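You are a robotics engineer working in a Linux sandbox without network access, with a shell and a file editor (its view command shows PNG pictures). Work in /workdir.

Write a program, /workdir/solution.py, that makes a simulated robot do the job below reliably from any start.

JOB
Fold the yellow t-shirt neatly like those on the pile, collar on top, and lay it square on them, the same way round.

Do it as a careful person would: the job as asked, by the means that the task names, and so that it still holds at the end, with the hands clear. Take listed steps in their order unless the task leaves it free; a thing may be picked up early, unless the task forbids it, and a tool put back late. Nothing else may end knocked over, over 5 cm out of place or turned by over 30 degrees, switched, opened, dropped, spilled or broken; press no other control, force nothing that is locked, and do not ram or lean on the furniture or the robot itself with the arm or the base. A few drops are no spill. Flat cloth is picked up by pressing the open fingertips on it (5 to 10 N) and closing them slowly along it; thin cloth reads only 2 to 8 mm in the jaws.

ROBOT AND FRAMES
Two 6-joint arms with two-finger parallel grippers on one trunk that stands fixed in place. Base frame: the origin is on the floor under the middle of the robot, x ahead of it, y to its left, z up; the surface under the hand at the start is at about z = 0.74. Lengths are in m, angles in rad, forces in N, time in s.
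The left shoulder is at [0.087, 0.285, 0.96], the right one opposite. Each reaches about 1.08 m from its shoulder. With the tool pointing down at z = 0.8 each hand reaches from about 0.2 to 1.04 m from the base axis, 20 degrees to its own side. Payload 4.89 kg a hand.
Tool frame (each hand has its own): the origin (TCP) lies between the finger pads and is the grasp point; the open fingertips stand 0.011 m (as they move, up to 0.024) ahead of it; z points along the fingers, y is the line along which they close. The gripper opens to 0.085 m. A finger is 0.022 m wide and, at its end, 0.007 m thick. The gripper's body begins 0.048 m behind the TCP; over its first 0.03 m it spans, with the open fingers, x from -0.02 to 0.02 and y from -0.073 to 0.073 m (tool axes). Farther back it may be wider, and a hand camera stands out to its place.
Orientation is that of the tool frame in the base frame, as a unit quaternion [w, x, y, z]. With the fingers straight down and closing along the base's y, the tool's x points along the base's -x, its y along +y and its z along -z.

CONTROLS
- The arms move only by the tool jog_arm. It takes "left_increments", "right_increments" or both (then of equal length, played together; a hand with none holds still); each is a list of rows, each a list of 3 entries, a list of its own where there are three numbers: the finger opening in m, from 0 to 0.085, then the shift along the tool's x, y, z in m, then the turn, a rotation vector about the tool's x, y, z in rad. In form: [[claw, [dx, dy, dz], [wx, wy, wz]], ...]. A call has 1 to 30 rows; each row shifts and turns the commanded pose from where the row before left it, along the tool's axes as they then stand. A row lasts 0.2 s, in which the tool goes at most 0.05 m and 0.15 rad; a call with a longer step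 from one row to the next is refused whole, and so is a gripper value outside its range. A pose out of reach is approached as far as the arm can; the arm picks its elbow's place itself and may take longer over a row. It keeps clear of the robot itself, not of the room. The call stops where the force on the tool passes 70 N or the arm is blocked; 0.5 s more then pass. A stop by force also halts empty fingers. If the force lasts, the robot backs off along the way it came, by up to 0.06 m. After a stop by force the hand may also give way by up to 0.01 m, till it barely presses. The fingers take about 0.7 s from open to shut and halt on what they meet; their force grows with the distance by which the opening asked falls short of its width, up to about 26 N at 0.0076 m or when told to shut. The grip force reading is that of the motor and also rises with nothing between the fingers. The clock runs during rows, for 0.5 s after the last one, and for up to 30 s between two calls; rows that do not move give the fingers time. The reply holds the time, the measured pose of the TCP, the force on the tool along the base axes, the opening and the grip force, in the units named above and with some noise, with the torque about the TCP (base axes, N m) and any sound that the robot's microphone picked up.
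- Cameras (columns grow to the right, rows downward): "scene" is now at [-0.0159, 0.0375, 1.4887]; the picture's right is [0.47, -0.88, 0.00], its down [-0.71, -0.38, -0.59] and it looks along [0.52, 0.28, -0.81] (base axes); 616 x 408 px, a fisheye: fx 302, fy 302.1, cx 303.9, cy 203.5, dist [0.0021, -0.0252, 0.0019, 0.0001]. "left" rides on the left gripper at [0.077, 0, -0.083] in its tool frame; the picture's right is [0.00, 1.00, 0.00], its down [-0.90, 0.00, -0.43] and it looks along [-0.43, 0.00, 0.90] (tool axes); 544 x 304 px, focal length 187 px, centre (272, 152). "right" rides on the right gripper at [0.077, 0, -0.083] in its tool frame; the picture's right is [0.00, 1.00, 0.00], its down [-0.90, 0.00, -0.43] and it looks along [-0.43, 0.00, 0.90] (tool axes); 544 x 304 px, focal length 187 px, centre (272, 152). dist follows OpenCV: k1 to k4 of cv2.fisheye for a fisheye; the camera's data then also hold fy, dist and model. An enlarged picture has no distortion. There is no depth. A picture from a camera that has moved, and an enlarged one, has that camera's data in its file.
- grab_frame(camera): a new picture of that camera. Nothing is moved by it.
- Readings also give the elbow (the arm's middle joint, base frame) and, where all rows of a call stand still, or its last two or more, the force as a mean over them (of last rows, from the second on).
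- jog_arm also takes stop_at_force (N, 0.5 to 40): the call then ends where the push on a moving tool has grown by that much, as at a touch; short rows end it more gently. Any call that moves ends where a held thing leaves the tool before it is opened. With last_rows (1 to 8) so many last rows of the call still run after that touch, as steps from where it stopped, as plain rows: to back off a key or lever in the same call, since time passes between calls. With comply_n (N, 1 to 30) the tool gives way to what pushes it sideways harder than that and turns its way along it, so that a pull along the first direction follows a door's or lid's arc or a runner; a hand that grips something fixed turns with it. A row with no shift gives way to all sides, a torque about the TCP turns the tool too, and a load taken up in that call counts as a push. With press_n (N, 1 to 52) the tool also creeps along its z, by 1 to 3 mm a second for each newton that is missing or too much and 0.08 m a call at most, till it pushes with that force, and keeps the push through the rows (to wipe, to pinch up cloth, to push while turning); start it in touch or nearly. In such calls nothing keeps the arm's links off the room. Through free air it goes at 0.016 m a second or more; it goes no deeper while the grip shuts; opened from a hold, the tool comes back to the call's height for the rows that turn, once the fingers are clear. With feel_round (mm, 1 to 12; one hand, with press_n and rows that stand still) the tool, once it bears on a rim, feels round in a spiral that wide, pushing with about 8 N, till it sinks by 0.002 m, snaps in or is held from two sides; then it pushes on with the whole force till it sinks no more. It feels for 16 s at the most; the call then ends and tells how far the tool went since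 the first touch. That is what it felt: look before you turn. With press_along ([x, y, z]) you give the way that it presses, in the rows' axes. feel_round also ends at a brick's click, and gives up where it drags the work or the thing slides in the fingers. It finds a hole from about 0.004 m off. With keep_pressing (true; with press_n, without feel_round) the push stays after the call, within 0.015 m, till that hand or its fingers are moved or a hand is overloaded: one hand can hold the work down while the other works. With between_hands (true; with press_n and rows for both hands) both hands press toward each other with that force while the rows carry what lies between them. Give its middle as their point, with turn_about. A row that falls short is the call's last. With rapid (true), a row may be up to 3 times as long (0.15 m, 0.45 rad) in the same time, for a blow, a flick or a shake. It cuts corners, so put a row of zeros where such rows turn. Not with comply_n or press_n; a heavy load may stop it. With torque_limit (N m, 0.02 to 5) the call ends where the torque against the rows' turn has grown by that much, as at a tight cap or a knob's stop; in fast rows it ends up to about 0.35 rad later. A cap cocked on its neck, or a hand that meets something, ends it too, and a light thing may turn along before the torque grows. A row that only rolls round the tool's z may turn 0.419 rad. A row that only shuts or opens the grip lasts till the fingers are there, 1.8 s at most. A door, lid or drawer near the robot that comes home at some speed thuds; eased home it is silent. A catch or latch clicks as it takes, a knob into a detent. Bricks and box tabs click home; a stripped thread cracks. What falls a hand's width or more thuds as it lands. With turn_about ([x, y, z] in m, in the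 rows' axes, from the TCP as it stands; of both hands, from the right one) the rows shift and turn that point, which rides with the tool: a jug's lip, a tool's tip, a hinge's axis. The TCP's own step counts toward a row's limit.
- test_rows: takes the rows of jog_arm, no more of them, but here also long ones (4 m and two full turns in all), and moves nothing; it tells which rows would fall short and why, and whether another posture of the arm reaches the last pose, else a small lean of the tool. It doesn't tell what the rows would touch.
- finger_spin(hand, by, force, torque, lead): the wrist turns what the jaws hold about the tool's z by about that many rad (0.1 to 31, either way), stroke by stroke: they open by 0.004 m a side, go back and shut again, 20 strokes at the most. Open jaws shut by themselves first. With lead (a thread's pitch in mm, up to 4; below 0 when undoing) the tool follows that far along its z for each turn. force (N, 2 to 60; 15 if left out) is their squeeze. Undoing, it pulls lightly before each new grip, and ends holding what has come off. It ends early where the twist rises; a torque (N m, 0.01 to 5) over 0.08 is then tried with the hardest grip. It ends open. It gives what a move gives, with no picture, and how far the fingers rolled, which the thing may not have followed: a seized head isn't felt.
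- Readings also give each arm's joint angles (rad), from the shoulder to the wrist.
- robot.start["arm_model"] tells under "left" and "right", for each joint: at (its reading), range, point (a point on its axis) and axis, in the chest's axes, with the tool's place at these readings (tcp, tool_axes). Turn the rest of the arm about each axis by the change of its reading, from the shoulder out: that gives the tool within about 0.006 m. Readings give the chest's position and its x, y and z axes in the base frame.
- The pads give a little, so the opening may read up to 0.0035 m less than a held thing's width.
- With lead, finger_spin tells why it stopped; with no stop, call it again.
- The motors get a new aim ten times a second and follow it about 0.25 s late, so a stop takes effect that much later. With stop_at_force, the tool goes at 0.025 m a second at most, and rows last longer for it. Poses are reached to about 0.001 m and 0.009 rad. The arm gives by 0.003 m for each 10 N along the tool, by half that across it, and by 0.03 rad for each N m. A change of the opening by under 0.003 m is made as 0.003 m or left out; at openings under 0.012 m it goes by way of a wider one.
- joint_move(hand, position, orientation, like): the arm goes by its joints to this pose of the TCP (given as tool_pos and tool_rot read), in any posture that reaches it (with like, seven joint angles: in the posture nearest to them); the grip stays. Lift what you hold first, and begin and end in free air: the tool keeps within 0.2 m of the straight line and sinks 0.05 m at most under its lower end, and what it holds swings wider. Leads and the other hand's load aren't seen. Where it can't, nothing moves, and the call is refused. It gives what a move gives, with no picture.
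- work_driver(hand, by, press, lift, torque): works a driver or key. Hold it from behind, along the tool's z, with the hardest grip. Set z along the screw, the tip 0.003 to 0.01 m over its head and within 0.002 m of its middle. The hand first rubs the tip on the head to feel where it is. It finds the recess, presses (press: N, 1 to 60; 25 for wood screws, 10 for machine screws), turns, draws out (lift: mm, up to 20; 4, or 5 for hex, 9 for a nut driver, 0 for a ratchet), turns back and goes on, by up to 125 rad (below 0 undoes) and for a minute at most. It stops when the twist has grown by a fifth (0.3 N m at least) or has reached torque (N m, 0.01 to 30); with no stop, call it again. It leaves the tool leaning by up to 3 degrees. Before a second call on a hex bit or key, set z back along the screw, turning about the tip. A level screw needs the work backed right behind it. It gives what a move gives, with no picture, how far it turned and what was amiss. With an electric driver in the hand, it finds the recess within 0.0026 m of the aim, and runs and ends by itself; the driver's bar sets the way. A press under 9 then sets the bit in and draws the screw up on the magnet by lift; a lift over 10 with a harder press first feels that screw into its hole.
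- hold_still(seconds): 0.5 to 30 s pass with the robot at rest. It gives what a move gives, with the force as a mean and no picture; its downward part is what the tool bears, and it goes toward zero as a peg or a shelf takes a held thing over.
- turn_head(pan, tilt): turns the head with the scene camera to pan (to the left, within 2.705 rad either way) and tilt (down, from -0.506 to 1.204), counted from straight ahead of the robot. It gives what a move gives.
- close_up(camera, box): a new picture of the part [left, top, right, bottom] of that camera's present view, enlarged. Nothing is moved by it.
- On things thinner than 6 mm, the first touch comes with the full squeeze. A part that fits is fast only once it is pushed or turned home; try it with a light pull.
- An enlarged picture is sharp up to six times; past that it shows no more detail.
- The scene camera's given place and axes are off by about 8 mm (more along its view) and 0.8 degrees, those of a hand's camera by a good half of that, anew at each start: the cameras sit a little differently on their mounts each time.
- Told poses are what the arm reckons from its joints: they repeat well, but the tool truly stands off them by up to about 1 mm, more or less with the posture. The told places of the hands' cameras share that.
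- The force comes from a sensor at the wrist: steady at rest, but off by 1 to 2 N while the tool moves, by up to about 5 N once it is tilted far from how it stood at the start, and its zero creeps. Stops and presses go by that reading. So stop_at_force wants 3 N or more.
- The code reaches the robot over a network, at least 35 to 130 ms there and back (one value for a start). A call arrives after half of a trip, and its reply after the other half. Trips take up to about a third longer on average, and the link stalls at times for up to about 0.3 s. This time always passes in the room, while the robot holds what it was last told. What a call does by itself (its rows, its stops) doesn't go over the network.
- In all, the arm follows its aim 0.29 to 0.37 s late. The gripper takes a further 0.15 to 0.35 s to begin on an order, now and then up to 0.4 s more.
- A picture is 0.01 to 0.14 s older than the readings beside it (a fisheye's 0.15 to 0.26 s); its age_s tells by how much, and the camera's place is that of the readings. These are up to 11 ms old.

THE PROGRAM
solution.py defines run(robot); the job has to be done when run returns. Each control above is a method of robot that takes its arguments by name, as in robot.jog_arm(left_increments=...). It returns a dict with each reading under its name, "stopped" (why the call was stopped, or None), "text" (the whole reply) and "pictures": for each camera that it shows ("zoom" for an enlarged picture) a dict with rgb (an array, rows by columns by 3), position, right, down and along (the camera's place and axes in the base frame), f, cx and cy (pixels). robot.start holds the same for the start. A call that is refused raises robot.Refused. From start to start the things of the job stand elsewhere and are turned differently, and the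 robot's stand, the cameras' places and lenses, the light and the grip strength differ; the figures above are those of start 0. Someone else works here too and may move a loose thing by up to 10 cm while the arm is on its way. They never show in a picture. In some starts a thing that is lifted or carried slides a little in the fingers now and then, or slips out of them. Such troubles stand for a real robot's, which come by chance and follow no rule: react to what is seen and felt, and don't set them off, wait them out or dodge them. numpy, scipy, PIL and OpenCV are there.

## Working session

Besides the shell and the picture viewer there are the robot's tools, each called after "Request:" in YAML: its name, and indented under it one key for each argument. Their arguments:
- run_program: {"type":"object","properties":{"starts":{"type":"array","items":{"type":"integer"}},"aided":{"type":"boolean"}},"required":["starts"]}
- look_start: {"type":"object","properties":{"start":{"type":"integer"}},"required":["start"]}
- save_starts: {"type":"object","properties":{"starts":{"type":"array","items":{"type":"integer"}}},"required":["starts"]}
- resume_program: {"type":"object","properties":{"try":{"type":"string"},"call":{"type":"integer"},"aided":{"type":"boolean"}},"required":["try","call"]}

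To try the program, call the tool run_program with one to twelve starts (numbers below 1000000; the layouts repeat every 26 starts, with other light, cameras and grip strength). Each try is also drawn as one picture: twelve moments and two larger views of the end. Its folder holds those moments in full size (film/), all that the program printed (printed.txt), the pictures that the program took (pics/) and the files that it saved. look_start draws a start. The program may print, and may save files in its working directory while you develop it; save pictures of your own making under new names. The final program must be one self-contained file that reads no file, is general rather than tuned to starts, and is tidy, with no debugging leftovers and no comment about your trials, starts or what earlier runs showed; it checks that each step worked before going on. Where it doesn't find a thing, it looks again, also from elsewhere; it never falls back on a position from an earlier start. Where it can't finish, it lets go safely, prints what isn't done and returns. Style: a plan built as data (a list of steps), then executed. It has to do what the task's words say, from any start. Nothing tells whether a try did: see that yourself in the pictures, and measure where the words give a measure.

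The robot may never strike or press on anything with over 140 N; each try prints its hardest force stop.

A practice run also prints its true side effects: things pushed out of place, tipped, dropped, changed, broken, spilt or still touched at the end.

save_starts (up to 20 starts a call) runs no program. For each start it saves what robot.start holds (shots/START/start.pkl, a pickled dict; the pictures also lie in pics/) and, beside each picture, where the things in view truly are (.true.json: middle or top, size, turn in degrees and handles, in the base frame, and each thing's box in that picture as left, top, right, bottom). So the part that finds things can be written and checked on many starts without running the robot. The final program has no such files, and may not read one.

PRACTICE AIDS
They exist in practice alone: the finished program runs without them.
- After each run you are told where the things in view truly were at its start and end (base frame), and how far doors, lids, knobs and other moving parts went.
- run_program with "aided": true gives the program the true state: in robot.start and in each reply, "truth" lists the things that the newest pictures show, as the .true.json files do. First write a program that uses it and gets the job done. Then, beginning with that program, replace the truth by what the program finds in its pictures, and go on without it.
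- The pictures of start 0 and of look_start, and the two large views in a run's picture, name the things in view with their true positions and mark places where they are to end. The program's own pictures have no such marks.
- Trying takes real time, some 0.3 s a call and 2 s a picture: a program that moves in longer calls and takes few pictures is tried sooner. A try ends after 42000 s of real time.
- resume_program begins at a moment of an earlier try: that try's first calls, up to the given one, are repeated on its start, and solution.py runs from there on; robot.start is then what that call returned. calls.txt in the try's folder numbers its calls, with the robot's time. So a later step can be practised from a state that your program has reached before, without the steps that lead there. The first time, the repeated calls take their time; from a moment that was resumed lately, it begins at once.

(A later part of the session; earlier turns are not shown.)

```bash
cd /workdir; cat dev/e11b.py; echo ------; cat dev/tail.py; echo -----; cat dev/mock.py; echo ----; cat dev/ed.py; cat dev/e9.py
```

```text
def go(robot, job, arms, pile, hand):
    side = np.sign(job.arms.wall.u @ job.pile.frame.v)
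    path = best_tow_path(hand, job.pack, job.pile, side, job.room)
    job.perform(job.choose([tow_onto_pile(job.arms, hand, *path, job.pile)], [hand], 0.025)); peek(robot, job, 'tow')
    for k in range(2):
        c = pile.frame.place(-0.085, -side * 0.06); out = unit(c - arm_base(hand)[:2]); way = -side * pile.frame.v
        P = lambda d, h: pose(c + d * way, pile.top + h, bearing(out), 0.7 * out, 0.02)
        if k == 0: arms.move({hand: [P(0, 0.14)]})
        arms.move({hand: [P(0, 0.035)]}); p = arms.feel_down(hand, P(0, 0.0)).copy(); log('TOUCH', p)
        q = p + np.r_[0.012 * way, np.zeros(5)]
        arms.move({hand: [q]}); peek(robot, job, 'press'); arms.move({hand: [q + 0.08 * np.eye(7)[2]]})
        arms.move({hand: [P(-0.22, 0.2)]}); peek(robot, job, 'up'); arms.move({hand: [P(0, 0.14)]})
    check(job)
------


# ================================================================ development only
import glob, json, os, pickle, re, sys, time, traceback
np.set_printoptions(precision=3, suppress=True, linewidth=200)
exec(open('/workdir/dev/draw.py').read())
T0 = time.time()
def log(*a):
    with open('log.txt', 'a') as f: print(f'[{time.time()-T0:5.0f}]', *a, file=f)
def START(): return int(re.search(r'start(\d+)', os.getcwd()).group(1))
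_print = print
def print(*a, **k):
    _print(*a, **k)
    if 'file' not in k: log('PRINT', *a)
class Spy:
    def __init__(s, r): s.r = r; s.start = r.start; s.Refused = r.Refused; s.tee = None; s.truth = {}; s.n = 0; s.see(r.start)
    def see(s, rep):
        for t in rep.get('truth') or []:
            s.truth[t['name']] = t
            if 'yellow' in t['name']: s.tee = t
    def __getattr__(s, n):
        f = getattr(s.r, n)
        def g(**k):
            rep = f(**k); s.see(rep); s.n += 1
            if n in ('jog_arm', 'hold_still'):
                log(f"  #{s.n} t={rep.get('time_s')}", *[f"{h[0]}:{np.array(rep.get(h+'_tool_pos'))} F{rep.get(h+'_wrist_force')} w{rep.get(h+'_grip_width')}" for h in SIDE], rep['stopped'] or '')
            return rep
        return g
NS = [0]; NOW = ['']
def save(name, im):
    NS[0] += 1; cv2.imwrite(f'v{NS[0]:02d}_{name}.png', np.ascontiguousarray(getattr(im, 'im', im)[..., ::-1]))
def shot(robot, name, P, half=0.22, cam='scene'):
    p = robot.grab_frame(camera=cam)['pictures'][cam]; u = project(p, np.array(P)); H, W = p['rgb'].shape[:2]
    k = half*p['f']/np.linalg.norm(np.array(P)-p['position'])
    box = [max(0, u[0]-k), max(0, u[1]-k), min(W, u[0]+k), min(H, u[1]+k)]
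    if box[2]-box[0] < 10 or box[3]-box[1] < 10: save(name, p['rgb']); return p
    z = robot.close_up(camera=cam, box=[int(b) for b in box])['pictures']['zoom']; save(name, z['rgb']); return z
def wrap_method(cls, name, after=None, before=None):
    f = getattr(cls, name)
    def g(self, *a, **k):
        if before: before(self, *a, **k)
        r = f(self, *a, **k)
        if after:
            try: after(self, r, *a, **k)
            except Exception: log(traceback.format_exc())
        return r
    setattr(cls, name, g)
def after_look(job, shirt, *a, **k):
    with open(f'look{NS[0]+1:02d}_{NOW[0]}.pkl', 'wb') as f:
        pickle.dump(dict(pictures=shirt.view.pictures, middle=shirt.middle, args=a, tee=job.robot.tee, frame=job.frame and (job.frame.origin, job.frame.u), length=job.length,
                         pile=job.pile and (job.pile.frame.origin, job.pile.frame.u, job.pile.length, job.pile.width, job.pile.top), work=job.work and (job.work.origin, job.work.u), n=job.robot.n), f)
    v = Map(shirt.view.pictures, shirt.middle, 0.32, shirt.view.height); d = Draw(v, 560).grid().text(f'call {job.robot.n}')
    if job.robot.tee:
        for j, p in enumerate(job.robot.tee['own_corners']): d.dot(p, r=1, t=j)
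        d.dot(job.robot.tee['neck'], (0, 0, 255), 2)
    save(NOW[0], d); log('LOOK', NS[0], 'call', job.robot.n, 'area', round(shirt.area, 3), job.robot.tee)
def after_pile(job, *a):
    p = job.pile; v = Map(p.pictures[-1:], p.frame.origin, 0.2, p.top - 0.008)
    d = Draw(v, 560).grid().line(p.frame.place(np.array([1, 1, -1, -1])*p.length/2, np.array([1, -1, -1, 1])*p.width/2), (0, 0, 0), True).line([p.frame.origin, p.frame.place(0.04)], (0, 0, 0))
    with open(f'pile{NS[0]+1:02d}.pkl', 'wb') as f: pickle.dump(dict(pictures=p.pictures, near=job.room.pile, work=job.work and (job.work.origin, job.work.u), shirt=job.room.shirt, truth=job.robot.truth), f)
    save('pile', d); log('PILE', p.frame.origin, p.frame.u, round(p.length, 3), round(p.width, 3), round(p.top, 3), np.array(p.scores), {k: t for k, t in job.robot.truth.items() if 'yellow' not in k})
def show(x):
    return {k: (round(float(v), 3) if np.isscalar(v) else {s: np.round(q, 3).tolist() for s, q in v.items()} if isinstance(v, dict) else (v.origin, v.u) if isinstance(v, Frame) else '') for k, v in vars(x).items() if k not in ('shirt', 'ends')}
wrap_method(Job, 'see_shirt', lambda job, r, *a: r and after_look(job, r, *a))
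wrap_method(Job, 'lay', lambda job, r, *a: log('LAID', r and (r.origin, r.u)), lambda job, g, o, *a: log('LAY', sys._getframe(2).f_code.co_name, g, o))
wrap_method(Job, 'take_hold', before=lambda job, o: log('PERFORM', o and {h: p[1] for h, p in o.items()}))
wrap_method(Spread, '__init__', lambda s, r, *a: log('SPREAD', show(s), 'flaw', round(s.flaw(), 2)))
wrap_method(Pack, '__init__', lambda s, r, *a: log('PACK', show(s)))
wrap_method(Pack, 'misfit', lambda s, r, p: print('Offset', np.array([*p.frame.measure(s.frame.origin), s.frame.u @ p.frame.v, s.length, s.width, s.flaw(p), r])))
wrap_method(Shirt, 'collar', lambda s, r, *a: log('COLLAR', r and show(r)))
def traced(step):
    def action(job, *a):
        NOW[0] = step.action.__name__; log('STEP', step.purpose, 'call', job.robot.n)
        r = step.action(job, *a)
        if step.action.__name__ in ('measure_pile', 'check_pile'): after_pile(job)
        return r
    return step._replace(action=action)
PLAN = [traced(s) for s in PLAN]
_run = run
def main(robot): _run(robot)
def run(robot):
    try: main(Spy(robot))
    except Exception:
        log(traceback.format_exc()); print('EXC', traceback.format_exc().splitlines()[-1])

wrap_method(Job, 'free_collar', before=lambda job, c: log('LAY lay_by_peel'))
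-----
"""smoke test: a kinematic robot and drawn pictures. mock.py layout"""
exec(open('/workdir/dev/t15.py').read().split("if __name__")[0])
class Mock:
    Refused=KeyError
    def __init__(s):
        s.P={h:np.array([0.5,0.3*SIDE[h],1.0]) for h in SIDE}; s.R={h:FINGERS_DOWN.copy() for h in SIDE}; s.w={h:0.085 for h in SIDE}; s.t=0; s.start=s.reply(); s.shape=None; s.disc=None; s.pile=None
    def reply(s):
        r={'stopped':None}
        for h in SIDE:
            x,y,z,w=Rotation.from_matrix(s.R[h]).as_quat(); r.update({h+'_tool_pos':s.P[h].copy(),h+'_tool_rot':[w,x,y,z],h+'_grip_width':max(s.w[h],0.004),h+'_wrist_force':[0,0,0]})
        return r
    def jog_arm(s,**k):
        for key,rows in k.items():
            h=key.split('_')[0]; assert 1<=len(rows)<=30
            for o,d,w in rows:
                assert np.linalg.norm(d)<=0.05 and np.linalg.norm(w)<=0.15 and 0<=o<=0.085,(o,d,w)
                s.P[h]+=s.R[h]@d; s.R[h]=s.R[h]@Rotation.from_rotvec(w).as_matrix(); s.w[h]=o
        s.t+=0.2*len(rows)+0.6; return s.reply()
    def close_up(s,camera,box):
        N=1400; pic=dict(position=np.array([0.75,0,20.74]),right=[0,-1,0],down=[-1,0,0],along=[0,0,-1],f=20/0.0016,cx=N/2,cy=N/2)
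        im=np.full((N,N,3),(110,150,200),np.uint8)
        px=lambda p:np.round(np.column_stack(project(pic,np.c_[p,np.full(len(p),0.744)]))).astype(np.int32)
        for poly,col,lines in (s.pile,s.shape):
            cv2.fillPoly(im,[px(poly)],col)
            for l in lines: cv2.polylines(im,[px(l)],False,tuple(c//2 for c in col),1)
        if s.disc is not None: cv2.circle(im,tuple(map(int,px(s.disc[None])[0])),16,(225,222,215),-1)
        im=(im+np.random.normal(0,2,im.shape)).clip(0,255).astype(np.uint8)
        return {'pictures':{'zoom':{**pic,'rgb':im}}}
sw=np.linspace(-1,1,15); Y=(220,180,40)
def tee(f,sides={1:0,-1:0}):
    def half(s): return [(0,.157*s),(.27,.157*s),(.29,.24*s),(.37,.25*s),(.40,.135*s)] if not sides[s] else [(0,.092*s),(.412,.092*s)]
    pts=half(-1)+[(.427-.018*(1-t*t),.051*t) for t in sw]+half(1)[::-1]
    return f.place(*np.transpose(pts)),Y,[f.place(.413-.018*(1-sw*sw),.055*sw)]
def rect(f,L,W,col): return f.place(np.array([1,1,-1,-1])*L/2,np.array([1,-1,-1,1])*W/2),col,[f.place(L/2-(0.045+r)*(1-sw*sw),(0.045+r*.8)*sw) for r in(0,0.015)]
n=int(sys.argv[1]); j0,tg=setup(n); m=Mock(); m.pile=rect(j0.pile.frame,.216,.178,(200,70,60)); m.shape=rect(Frame(j0.room.shirt,[1,.4]),.3,.12,Y)
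Job.sight_cameras=lambda s:None
def survey(s): s.room=j0.room
Job.survey=survey; Pile.height_by_parallax=lambda *a:0.038
def after(name,f):
    g=getattr(Job,name)
    def h(s,*a):
        r=g(s,*a); f(s,r,*a); print(name,'t=%.0f'%m.t); return r
    setattr(Job,name,h)
def set_(x):
    m.shape=x; p=x[0]; m.disc=0.3*p[:2].mean(0)+0.7*p[2:].mean(0) if len(p)==4 else None
after('drag_by_flap',lambda s,r,*a:set_(rect(Frame(s.work.origin,r.axis),.45,.12,Y)))
after('lay',lambda s,r,*a:r and set_(tee(r)))
done={1:0,-1:0}
after('fold_in',lambda s,r,side,st:(done.update({side:1}),set_(tee(tg,done))))
PLAN=[s._replace(action=lambda j,*a,s=s:(s.action(j,*a),print('  ',s.label,'t=%.0f'%m.t),
   set_(rect(Frame(tg.place(.105),-tg.u),.218,.184,Y)) if s.action.__name__=='fold_top' else set_(rect(j0.pile.frame,.218,.184,Y)) if s.action.__name__=='tow_to_pile' else 0)) for s in PLAN]
PLAN[0]=PLAN[0]._replace(action=Job.sight_cameras); PLAN[1]=PLAN[1]._replace(action=survey); run(m)
----
A,B,C,D,E=['/workdir/src/'+n+'.py' for n in('a_motion','b_vision','c_shirt','d_tracks','e_job')]
def sub(f,a,b):
    s=open(f).read(); assert s.count(a)==1,(f,a,s.count(a)); open(f,'w').write(s.replace(a,b))
def between(f,a,b,new):
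    s=open(f).read(); i=s.index(a); j=s.index(b,i) if b else len(s); open(f,'w').write(s[:i]+new+s[j:])
ROUNDS, SETBACKS = 10, 1
```

```bash
cd /workdir; ls runs | tail -30; cat dev/t15.py; cat dev/t23.py; for d in runs/036* runs/037* runs/038* runs/039*; do echo $d; grep -h Offset $d/printed.txt; done
```

```text
032_start58
032_start59
032_start60
032_start61
032_start64
032_start66
032_start68
032_start69
032_start71
032_start75
033_start0
033_start1
034_start0
034_start7
035_start7
036_start78
036_start79
036_start80
036_start82
036_start84
036_start85
036_start86
036_start87
036_start90
036_start92
036_start94
036_start98
037_start80
038_start80
039_start80
src=open('dev/t13.py').read().split('def one')[0]; exec(src)
def setup(n):
    j=Job(R()); j.room=room_of(n); c,u=LAY[n][:2]; fr=Frame(c,u)
    j.pile=Pile.__new__(Pile); j.pile.__dict__.update(frame=fr,length=0.216,width=0.178,top=0.038)
    direction=[-1 if fr.u[0]>0 else 1,0]; w=j.work=j.room.place_for(FLAT_SHAPE,direction)
    away=fr.v*np.sign(fr.v@(fr.origin-w.origin)); j.arms.wall=Frame(fr.origin+0.259*away,away)
    return j,Frame(w.place(-LENGTH/2),w.u)
def detail(j,o):
    rest={h:j.arms.rest_pose(h) for h in SIDE}
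    for ps in zip(*o.values()):
        P={**rest,**dict(zip(o,ps))}; po={h:Posture(h,p) for h,p in P.items()}
        print(round(1000*j.arms.fault(P)),'gap',round(gap_between(*[q.spheres() for q in po.values()]),3),*[(h,P[h],round(po[h].strain,3),round(po[h].roll,2),round(j.arms.intrusion(po[h].spheres()),3)) for h in o])
if __name__=='__main__':
  j,tg=setup(19); fr=j.pile.frame
  pk=types.SimpleNamespace(frame=Frame(tg.place(0.105),-tg.u),length=0.218,width=0.183); hand='right'; side=np.sign(j.arms.wall.u@fr.v)
  a,b=corner_grips(hand,pk,j.pile,side); P,H=best_tow_path(hand,a,b,j.room,j.pile); tr=tow_onto_pile(j.arms,hand,P,H,j.pile)
  detail(j,j.arms.assign(tr,[hand])[0])
  j,tg=setup(12); s=1
  for sp in (0,0.3): detail(j,j.arms.assign([fold_over(tg.place(u,s*e),-s*tg.v,e-0.098,sp*np.sign(0.2-u)*tg.u) for u,e in((0.03,0.157),(0.335,0.21))])[0])
exec(open('/workdir/dev/t15.py').read().split("if __name__")[0])
j,tg=setup(8)
j.take_pile(types.SimpleNamespace(frame=Frame([1.14,-0.517],[0.68,0.733]),length=0.217,width=0.179,top=0.038))
j.pack=types.SimpleNamespace(frame=Frame([0.751,0.04],[1,0.03]),length=0.198,width=0.172)
def perform(o):
    ps=o['right']; k=first_shut(ps); rows=fill_in({'right':ps[k]},{'right':ps[k+1:]},0.045)['right']
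    for i,p in enumerate(rows):
        q=Posture('right',p); print(i,p,'tcp',p[:3]-FINGERTIP*q.axes[:,2],'stretch %.3f roll %.2f'%(q.stretch,q.roll),'f.across %.2f'%(q.axes[:,2]@q.across),'link',q.link)
j.perform=perform; j.tow_to_pile()
runs/036_start78
Offset [-0.001  0.011  0.06   0.225  0.188  0.874  0.019]
runs/036_start79
Offset [-0.    -0.    -0.02   0.217  0.18   0.28   0.005]
runs/036_start80
Offset [-0.007  0.013  0.064  0.218  0.192  0.487  0.023]
runs/036_start82
Offset [-0.008  0.004  0.046  0.219  0.182  0.802  0.014]
runs/036_start84
Offset [-0.005  0.004  0.005  0.217  0.186  0.303  0.007]
runs/036_start85
runs/036_start86
runs/036_start87
Offset [-0.005  0.001  0.001  0.211  0.18   0.46   0.009]
runs/036_start90
Offset [-0.007  0.009  0.074  0.214  0.18   0.42   0.02 ]
runs/036_start92
Offset [ 0.003 -0.005 -0.031  0.222  0.183  0.161  0.009]
runs/036_start94
Offset [-0.    -0.006 -0.058  0.218  0.18   0.336  0.014]
runs/036_start98
Offset [ 0.005 -0.    -0.08   0.208  0.177  0.702  0.02 ]
runs/037_start80
runs/038_start80
Offset [-0.008  0.018  0.048  0.216  0.192  0.555  0.026]
runs/039_start80
Offset [-0.005  0.024 -0.001  0.214  0.193  0.572  0.027]
```

```bash
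cd /workdir; ls runs/039*/ runs/036_start80; cat dev/pk.py; cat dev/e11.py; grep -h PILE runs/036*/log.txt | cut -c1-400 | head -30
```

```text
runs/036_start80:
calls.txt
film
film.png
log.txt
look02_spread_out.pkl
look03_spread_out.pkl
look04_spread_out.pkl
look05_spread_out.pkl
look06_spread_out.pkl
look07_check_side.pkl
look08_check_side.pkl
look10_check_pack.pkl
look11_check_stack.pkl
pics
pile01.pkl
pile09.pkl
printed.txt
solution.py
v01_pile.png
v02_spread_out.png
v03_spread_out.png
v04_spread_out.png
v05_spread_out.png
v06_spread_out.png
v07_check_side.png
v08_check_side.png
v09_pile.png
v10_check_pack.png
v11_check_stack.png

runs/039_start80/:
calls.txt
film
film.png
log.txt
look06_check_stack.pkl
pics
printed.txt
solution.py
v01_tow.png
v02_press.png
v03_up.png
v04_press.png
v05_up.png
v06_check_stack.png
"""strip, pack and stack of each start: pk.py RUN [size]"""
__name__='x'; exec(open('/workdir/dev/mine.py').read())
size=int(sys.argv[2]) if len(sys.argv)>2 else 310; cols=[]
for run in sorted(glob.glob(f'runs/{sys.argv[1]}_*'),key=lambda r:int(r.split('start')[1])):
    if not os.path.exists(run+'/log.txt'): continue
    LL=looks(run); col=[]
    if not any('check_pack' in L['file'] for L in LL.values()): continue
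    for pat,half in (('check_side',0.25),('check_pack',0.16),('check_stack',0.18)):
        ks=[k for k,L in LL.items() if pat in L['file']]
        if not ks: col.append(np.zeros((size,size,3),np.uint8)); continue
        L=LL[ks[-1]]; D=pickle.load(open(L['file'],'rb')); h=D['args'][1]+(D['pile'][4] if 'stack' in pat else 0)
        d=Draw(Map(D['pictures'],D['middle'],half,h,0.001),size).text(f"{run.split('start')[1]}/{ks[-1]}",0); t=D['tee']
        if t: d.dot(t['neck'],(0,0,255),2); [d.dot(p,(0,128,0) if j<2 else (255,0,255),2) for j,p in enumerate(t['own_corners'])]
        for hh,p in (L['act'] or {}).items(): d.dot(p[:2],(255,0,0),2)
        if 'stack' in pat:
            o,u,l,w,_=D['pile']; d.line(Frame(o,u).place(np.array([1,1,-1,-1])*0.229/2,np.array([1,-1,-1,1])*0.189/2),(0,0,0),True)
        col.append(d.im)
    cols.append(np.vstack(col))
sheet(cols,min(len(cols),1900//size))
import types
exec(open('/workdir/dev/e7.py').read().split('def main')[0])
def peek(robot, job, name):
    shot(robot, name, np.r_[job.pile.frame.origin + [0, 0.05], 0.8], 0.24); log('TOP', name, robot.tee and (robot.tee['top_z'], robot.tee['corners']))
def check(job):
    NOW[0] = 'check_stack'
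    try: job.check_stack()
    except Trouble as t: print(t)
    print('top', job.robot.tee['top_z'])
def main(robot):
    job = Job(robot); restore(job, '036', 'check_pack'); job.pack = Pack(job.shirt); arms = job.arms; pile = job.pile
    hand = 'right'
    p = job.arms.at[hand]; pic = robot.grab_frame(camera=hand)['pictures'][hand]; ax = tool_axes(p)
    e = mount_error(pic, p[:3] - FINGERTIP * ax[:, 2], ax, job.arms.width[hand])
    if e is not None: job.mount[hand] = e
    robot.turn_head(pan=-0.5, tilt=0.55)
    exec(open('/workdir/dev/e11b.py').read(), globals())
    go(robot, job, arms, pile, hand)
[   29] PILE [ 0.688 -0.514] [1.    0.027] 0.218 0.181 0.034 [0.838 0.082] {'folded red t-shirt': {'name': 'folded red t-shirt', 'centre': [0.695, -0.515, 0.771], 'size': [0.189, 0.229, 0.021], 'yaw': -89.0, 'tilt': 0, 'foot_top_z': [0.761, 0.782]}, 'folded teal t-shirt': {'name': 'folded teal t-shirt', 'centre': [0.705, -0.511, 0.75], 'size': [0.189, 0.229, 0.021], 'yaw': -91.0, 'tilt': 0, 'foot_
[ 4612] PILE [ 0.688 -0.512] [1.    0.015] 0.218 0.18 0.034 [0.704 0.084] {'folded red t-shirt': {'name': 'folded red t-shirt', 'centre': [0.695, -0.515, 0.771], 'size': [0.189, 0.229, 0.021], 'yaw': -89.0, 'tilt': 0, 'foot_top_z': [0.761, 0.782]}, 'folded teal t-shirt': {'name': 'folded teal t-shirt', 'centre': [0.705, -0.511, 0.75], 'size': [0.189, 0.229, 0.021], 'yaw': -91.0, 'tilt': 0, 'foot_t
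[   26] PILE [ 0.442 -0.665] [1.    0.031] 0.216 0.179 0.042 [0.723 0.084] {'folded red t-shirt': {'name': 'folded red t-shirt', 'centre': [0.445, -0.665, 0.771], 'size': [0.189, 0.229, 0.021], 'yaw': -89.0, 'tilt': 0, 'foot_top_z': [0.761, 0.782]}, 'folded teal t-shirt': {'name': 'folded teal t-shirt', 'centre': [0.455, -0.661, 0.75], 'size': [0.189, 0.229, 0.021], 'yaw': -91.0, 'tilt': 0, 'foot_
[ 3057] PILE [ 0.441 -0.665] [1.    0.031] 0.216 0.179 0.042 [0.735 0.104] {'folded red t-shirt': {'name': 'folded red t-shirt', 'centre': [0.445, -0.665, 0.771], 'size': [0.189, 0.229, 0.021], 'yaw': -89.0, 'tilt': 0, 'foot_top_z': [0.761, 0.782]}, 'folded teal t-shirt': {'name': 'folded teal t-shirt', 'centre': [0.455, -0.661, 0.75], 'size': [0.189, 0.229, 0.021], 'yaw': -91.0, 'tilt': 0, 'foot_
[   26] PILE [ 1.141 -0.655] [0.665 0.747] 0.218 0.179 0.038 [0.854 0.106] {'folded red t-shirt': {'name': 'folded red t-shirt', 'centre': [1.138, -0.65, 0.771], 'size': [0.189, 0.229, 0.021], 'yaw': -44.0, 'tilt': 0, 'foot_top_z': [0.761, 0.782]}, 'folded teal t-shirt': {'name': 'folded teal t-shirt', 'centre': [1.142, -0.64, 0.75], 'size': [0.189, 0.229, 0.021], 'yaw': -46.0, 'tilt': 0, 'foot_to
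[ 2463] PILE [ 1.142 -0.655] [0.665 0.747] 0.219 0.18 0.038 [0.867 0.093] {'folded red t-shirt': {'name': 'folded red t-shirt', 'centre': [1.138, -0.65, 0.771], 'size': [0.189, 0.229, 0.021], 'yaw': -44.0, 'tilt': 0, 'foot_top_z': [0.761, 0.782]}, 'folded teal t-shirt': {'name': 'folded teal t-shirt', 'centre': [1.142, -0.64, 0.75], 'size': [0.189, 0.229, 0.021], 'yaw': -46.0, 'tilt': 0, 'foot_top
[   33] PILE [ 0.492 -0.766] [1.    0.029] 0.216 0.179 0.042 [0.749 0.066] {'folded red t-shirt': {'name': 'folded red t-shirt', 'centre': [0.495, -0.764, 0.771], 'size': [0.189, 0.229, 0.021], 'yaw': -89.0, 'tilt': 0, 'foot_top_z': [0.761, 0.782]}, 'folded teal t-shirt': {'name': 'folded teal t-shirt', 'centre': [0.505, -0.76, 0.75], 'size': [0.189, 0.229, 0.021], 'yaw': -91.0, 'tilt': 0, 'foot_t
[ 2165] PILE [ 0.492 -0.765] [1.    0.024] 0.216 0.178 0.042 [0.745 0.077] {'folded red t-shirt': {'name': 'folded red t-shirt', 'centre': [0.495, -0.764, 0.771], 'size': [0.189, 0.229, 0.021], 'yaw': -89.0, 'tilt': 0, 'foot_top_z': [0.761, 0.782]}, 'folded teal t-shirt': {'name': 'folded teal t-shirt', 'centre': [0.505, -0.76, 0.75], 'size': [0.189, 0.229, 0.021], 'yaw': -91.0, 'tilt': 0, 'foot_t
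[   25] PILE [ 0.491 -0.665] [1.    0.026] 0.215 0.179 0.042 [0.804 0.08 ] {'folded red t-shirt': {'name': 'folded red t-shirt', 'centre': [0.495, -0.664, 0.771], 'size': [0.189, 0.229, 0.021], 'yaw': -89.0, 'tilt': 0, 'foot_top_z': [0.761, 0.782]}, 'folded teal t-shirt': {'name': 'folded teal t-shirt', 'centre': [0.505, -0.66, 0.75], 'size': [0.189, 0.229, 0.021], 'yaw': -91.0, 'tilt': 0, 'foot_t
[ 2067] PILE [ 0.492 -0.664] [1.    0.026] 0.215 0.178 0.042 [0.73  0.073] {'folded red t-shirt': {'name': 'folded red t-shirt', 'centre': [0.495, -0.664, 0.771], 'size': [0.189, 0.229, 0.021], 'yaw': -89.0, 'tilt': 0, 'foot_top_z': [0.761, 0.782]}, 'folded teal t-shirt': {'name': 'folded teal t-shirt', 'centre': [0.505, -0.66, 0.75], 'size': [0.189, 0.229, 0.021], 'yaw': -91.0, 'tilt': 0, 'foot_t
[   25] PILE [ 0.695 -0.315] [1.    0.026] 0.216 0.179 0.042 [0.662 0.09 ] {'folded red t-shirt': {'name': 'folded red t-shirt', 'centre': [0.695, -0.315, 0.771], 'size': [0.189, 0.229, 0.021], 'yaw': -89.0, 'tilt': 0, 'foot_top_z': [0.761, 0.782]}, 'folded teal t-shirt': {'name': 'folded teal t-shirt', 'centre': [0.705, -0.311, 0.75], 'size': [0.189, 0.229, 0.021], 'yaw': -91.0, 'tilt': 0, 'foot_
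[   29] PILE [ 1.141 -0.518] [0.674 0.739] 0.217 0.179 0.038 [0.87  0.107] {'folded red t-shirt': {'name': 'folded red t-shirt', 'centre': [1.138, -0.509, 0.771], 'size': [0.189, 0.229, 0.021], 'yaw': -44.0, 'tilt': 0, 'foot_top_z': [0.761, 0.782]}, 'folded teal t-shirt': {'name': 'folded teal t-shirt', 'centre': [1.142, -0.499, 0.75], 'size': [0.189, 0.229, 0.021], 'yaw': -46.0, 'tilt': 0, 'foot_
[ 3514] PILE [ 1.14  -0.517] [0.68  0.733] 0.217 0.179 0.038 [0.782 0.077] {'folded red t-shirt': {'name': 'folded red t-shirt', 'centre': [1.138, -0.509, 0.771], 'size': [0.189, 0.229, 0.021], 'yaw': -44.0, 'tilt': 0, 'foot_top_z': [0.761, 0.782]}, 'folded teal t-shirt': {'name': 'folded teal t-shirt', 'centre': [1.142, -0.499, 0.75], 'size': [0.189, 0.229, 0.021], 'yaw': -46.0, 'tilt': 0, 'foot_
[ 3958] PILE [ 1.141 -0.517] [0.673 0.74 ] 0.218 0.179 0.038 [0.809 0.086] {'folded red t-shirt': {'name': 'folded red t-shirt', 'centre': [1.138, -0.509, 0.771], 'size': [0.189, 0.229, 0.021], 'yaw': -44.0, 'tilt': 0, 'foot_top_z': [0.761, 0.782]}, 'folded teal t-shirt': {'name': 'folded teal t-shirt', 'centre': [1.142, -0.499, 0.75], 'size': [0.189, 0.229, 0.021], 'yaw': -46.0, 'tilt': 0, 'foot_
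[   28] PILE [ 0.64  -0.716] [0.999 0.045] 0.215 0.177 0.042 [0.763 0.076] {'folded red t-shirt': {'name': 'folded red t-shirt', 'centre': [0.645, -0.715, 0.771], 'size': [0.189, 0.229, 0.021], 'yaw': -89.0, 'tilt': 0, 'foot_top_z': [0.761, 0.782]}, 'folded teal t-shirt': {'name': 'folded teal t-shirt', 'centre': [0.655, -0.711, 0.75], 'size': [0.189, 0.229, 0.021], 'yaw': -91.0, 'tilt': 0, 'foot_
[ 2787] PILE [ 0.64  -0.716] [0.999 0.043] 0.214 0.177 0.042 [0.603 0.055] {'folded red t-shirt': {'name': 'folded red t-shirt', 'centre': [0.645, -0.715, 0.771], 'size': [0.189, 0.229, 0.021], 'yaw': -89.0, 'tilt': 0, 'foot_top_z': [0.761, 0.782]}, 'folded teal t-shirt': {'name': 'folded teal t-shirt', 'centre': [0.655, -0.711, 0.75], 'size': [0.189, 0.229, 0.021], 'yaw': -91.0, 'tilt': 0, 'foot_
[   27] PILE [ 0.692 -0.914] [1.   0.02] 0.216 0.178 0.038 [0.725 0.103] {'folded red t-shirt': {'name': 'folded red t-shirt', 'centre': [0.695, -0.914, 0.771], 'size': [0.189, 0.229, 0.021], 'yaw': -89.0, 'tilt': 0, 'foot_top_z': [0.761, 0.782]}, 'folded teal t-shirt': {'name': 'folded teal t-shirt', 'centre': [0.705, -0.91, 0.75], 'size': [0.189, 0.229, 0.021], 'yaw': -91.0, 'tilt': 0, 'foot_top
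[ 2657] PILE [ 0.692 -0.914] [1.    0.023] 0.216 0.179 0.038 [0.742 0.1  ] {'folded red t-shirt': {'name': 'folded red t-shirt', 'centre': [0.695, -0.914, 0.771], 'size': [0.189, 0.229, 0.021], 'yaw': -89.0, 'tilt': 0, 'foot_top_z': [0.761, 0.782]}, 'folded teal t-shirt': {'name': 'folded teal t-shirt', 'centre': [0.705, -0.91, 0.75], 'size': [0.189, 0.229, 0.021], 'yaw': -91.0, 'tilt': 0, 'foot_t
[   30] PILE [0.802 0.714] [-1.    -0.031] 0.216 0.179 0.042 [0.104 0.888] {'folded red t-shirt': {'name': 'folded red t-shirt', 'centre': [0.805, 0.715, 0.771], 'size': [0.189, 0.229, 0.021], 'yaw': 91.0, 'tilt': 0, 'foot_top_z': [0.761, 0.782]}, 'folded teal t-shirt': {'name': 'folded teal t-shirt', 'centre': [0.795, 0.711, 0.75], 'size': [0.189, 0.229, 0.021], 'yaw': 89.0, 'tilt': 0, 'foot_top_
[ 2337] PILE [0.802 0.714] [-1.    -0.031] 0.216 0.179 0.042 [0.081 0.801] {'folded red t-shirt': {'name': 'folded red t-shirt', 'centre': [0.805, 0.715, 0.771], 'size': [0.189, 0.229, 0.021], 'yaw': 91.0, 'tilt': 0, 'foot_top_z': [0.761, 0.782]}, 'folded teal t-shirt': {'name': 'folded teal t-shirt', 'centre': [0.795, 0.711, 0.75], 'size': [0.189, 0.229, 0.021], 'yaw': 89.0, 'tilt': 0, 'foot_top_
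[   28] PILE [0.808 0.614] [-1.    -0.025] 0.215 0.179 0.042 [0.116 0.726] {'folded red t-shirt': {'name': 'folded red t-shirt', 'centre': [0.805, 0.615, 0.771], 'size': [0.189, 0.229, 0.021], 'yaw': 91.0, 'tilt': 0, 'foot_top_z': [0.761, 0.782]}, 'folded teal t-shirt': {'name': 'folded teal t-shirt', 'centre': [0.795, 0.61, 0.75], 'size': [0.189, 0.229, 0.021], 'yaw': 89.0, 'tilt': 0, 'foot_top_z
[ 2778] PILE [0.808 0.615] [-1.    -0.032] 0.216 0.178 0.042 [0.098 0.671] {'folded red t-shirt': {'name': 'folded red t-shirt', 'centre': [0.805, 0.615, 0.771], 'size': [0.189, 0.229, 0.021], 'yaw': 91.0, 'tilt': 0, 'foot_top_z': [0.761, 0.782]}, 'folded teal t-shirt': {'name': 'folded teal t-shirt', 'centre': [0.795, 0.61, 0.75], 'size': [0.189, 0.229, 0.021], 'yaw': 89.0, 'tilt': 0, 'foot_top_z
[   39] PILE [ 0.644 -0.714] [0.999 0.038] 0.216 0.177 0.042 [0.719 0.144] {'folded red t-shirt': {'name': 'folded red t-shirt', 'centre': [0.645, -0.715, 0.771], 'size': [0.189, 0.229, 0.021], 'yaw': -89.0, 'tilt': 0, 'foot_top_z': [0.761, 0.782]}, 'folded teal t-shirt': {'name': 'folded teal t-shirt', 'centre': [0.655, -0.711, 0.75], 'size': [0.189, 0.229, 0.021], 'yaw': -91.0, 'tilt': 0, 'foot_
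[ 3811] PILE [ 0.645 -0.715] [0.999 0.051] 0.216 0.177 0.042 [0.705 0.126] {'folded red t-shirt': {'name': 'folded red t-shirt', 'centre': [0.645, -0.715, 0.771], 'size': [0.189, 0.229, 0.021], 'yaw': -89.0, 'tilt': 0, 'foot_top_z': [0.761, 0.782]}, 'folded teal t-shirt': {'name': 'folded teal t-shirt', 'centre': [0.655, -0.711, 0.75], 'size': [0.189, 0.229, 0.021], 'yaw': -91.0, 'tilt': 0, 'foot_
```

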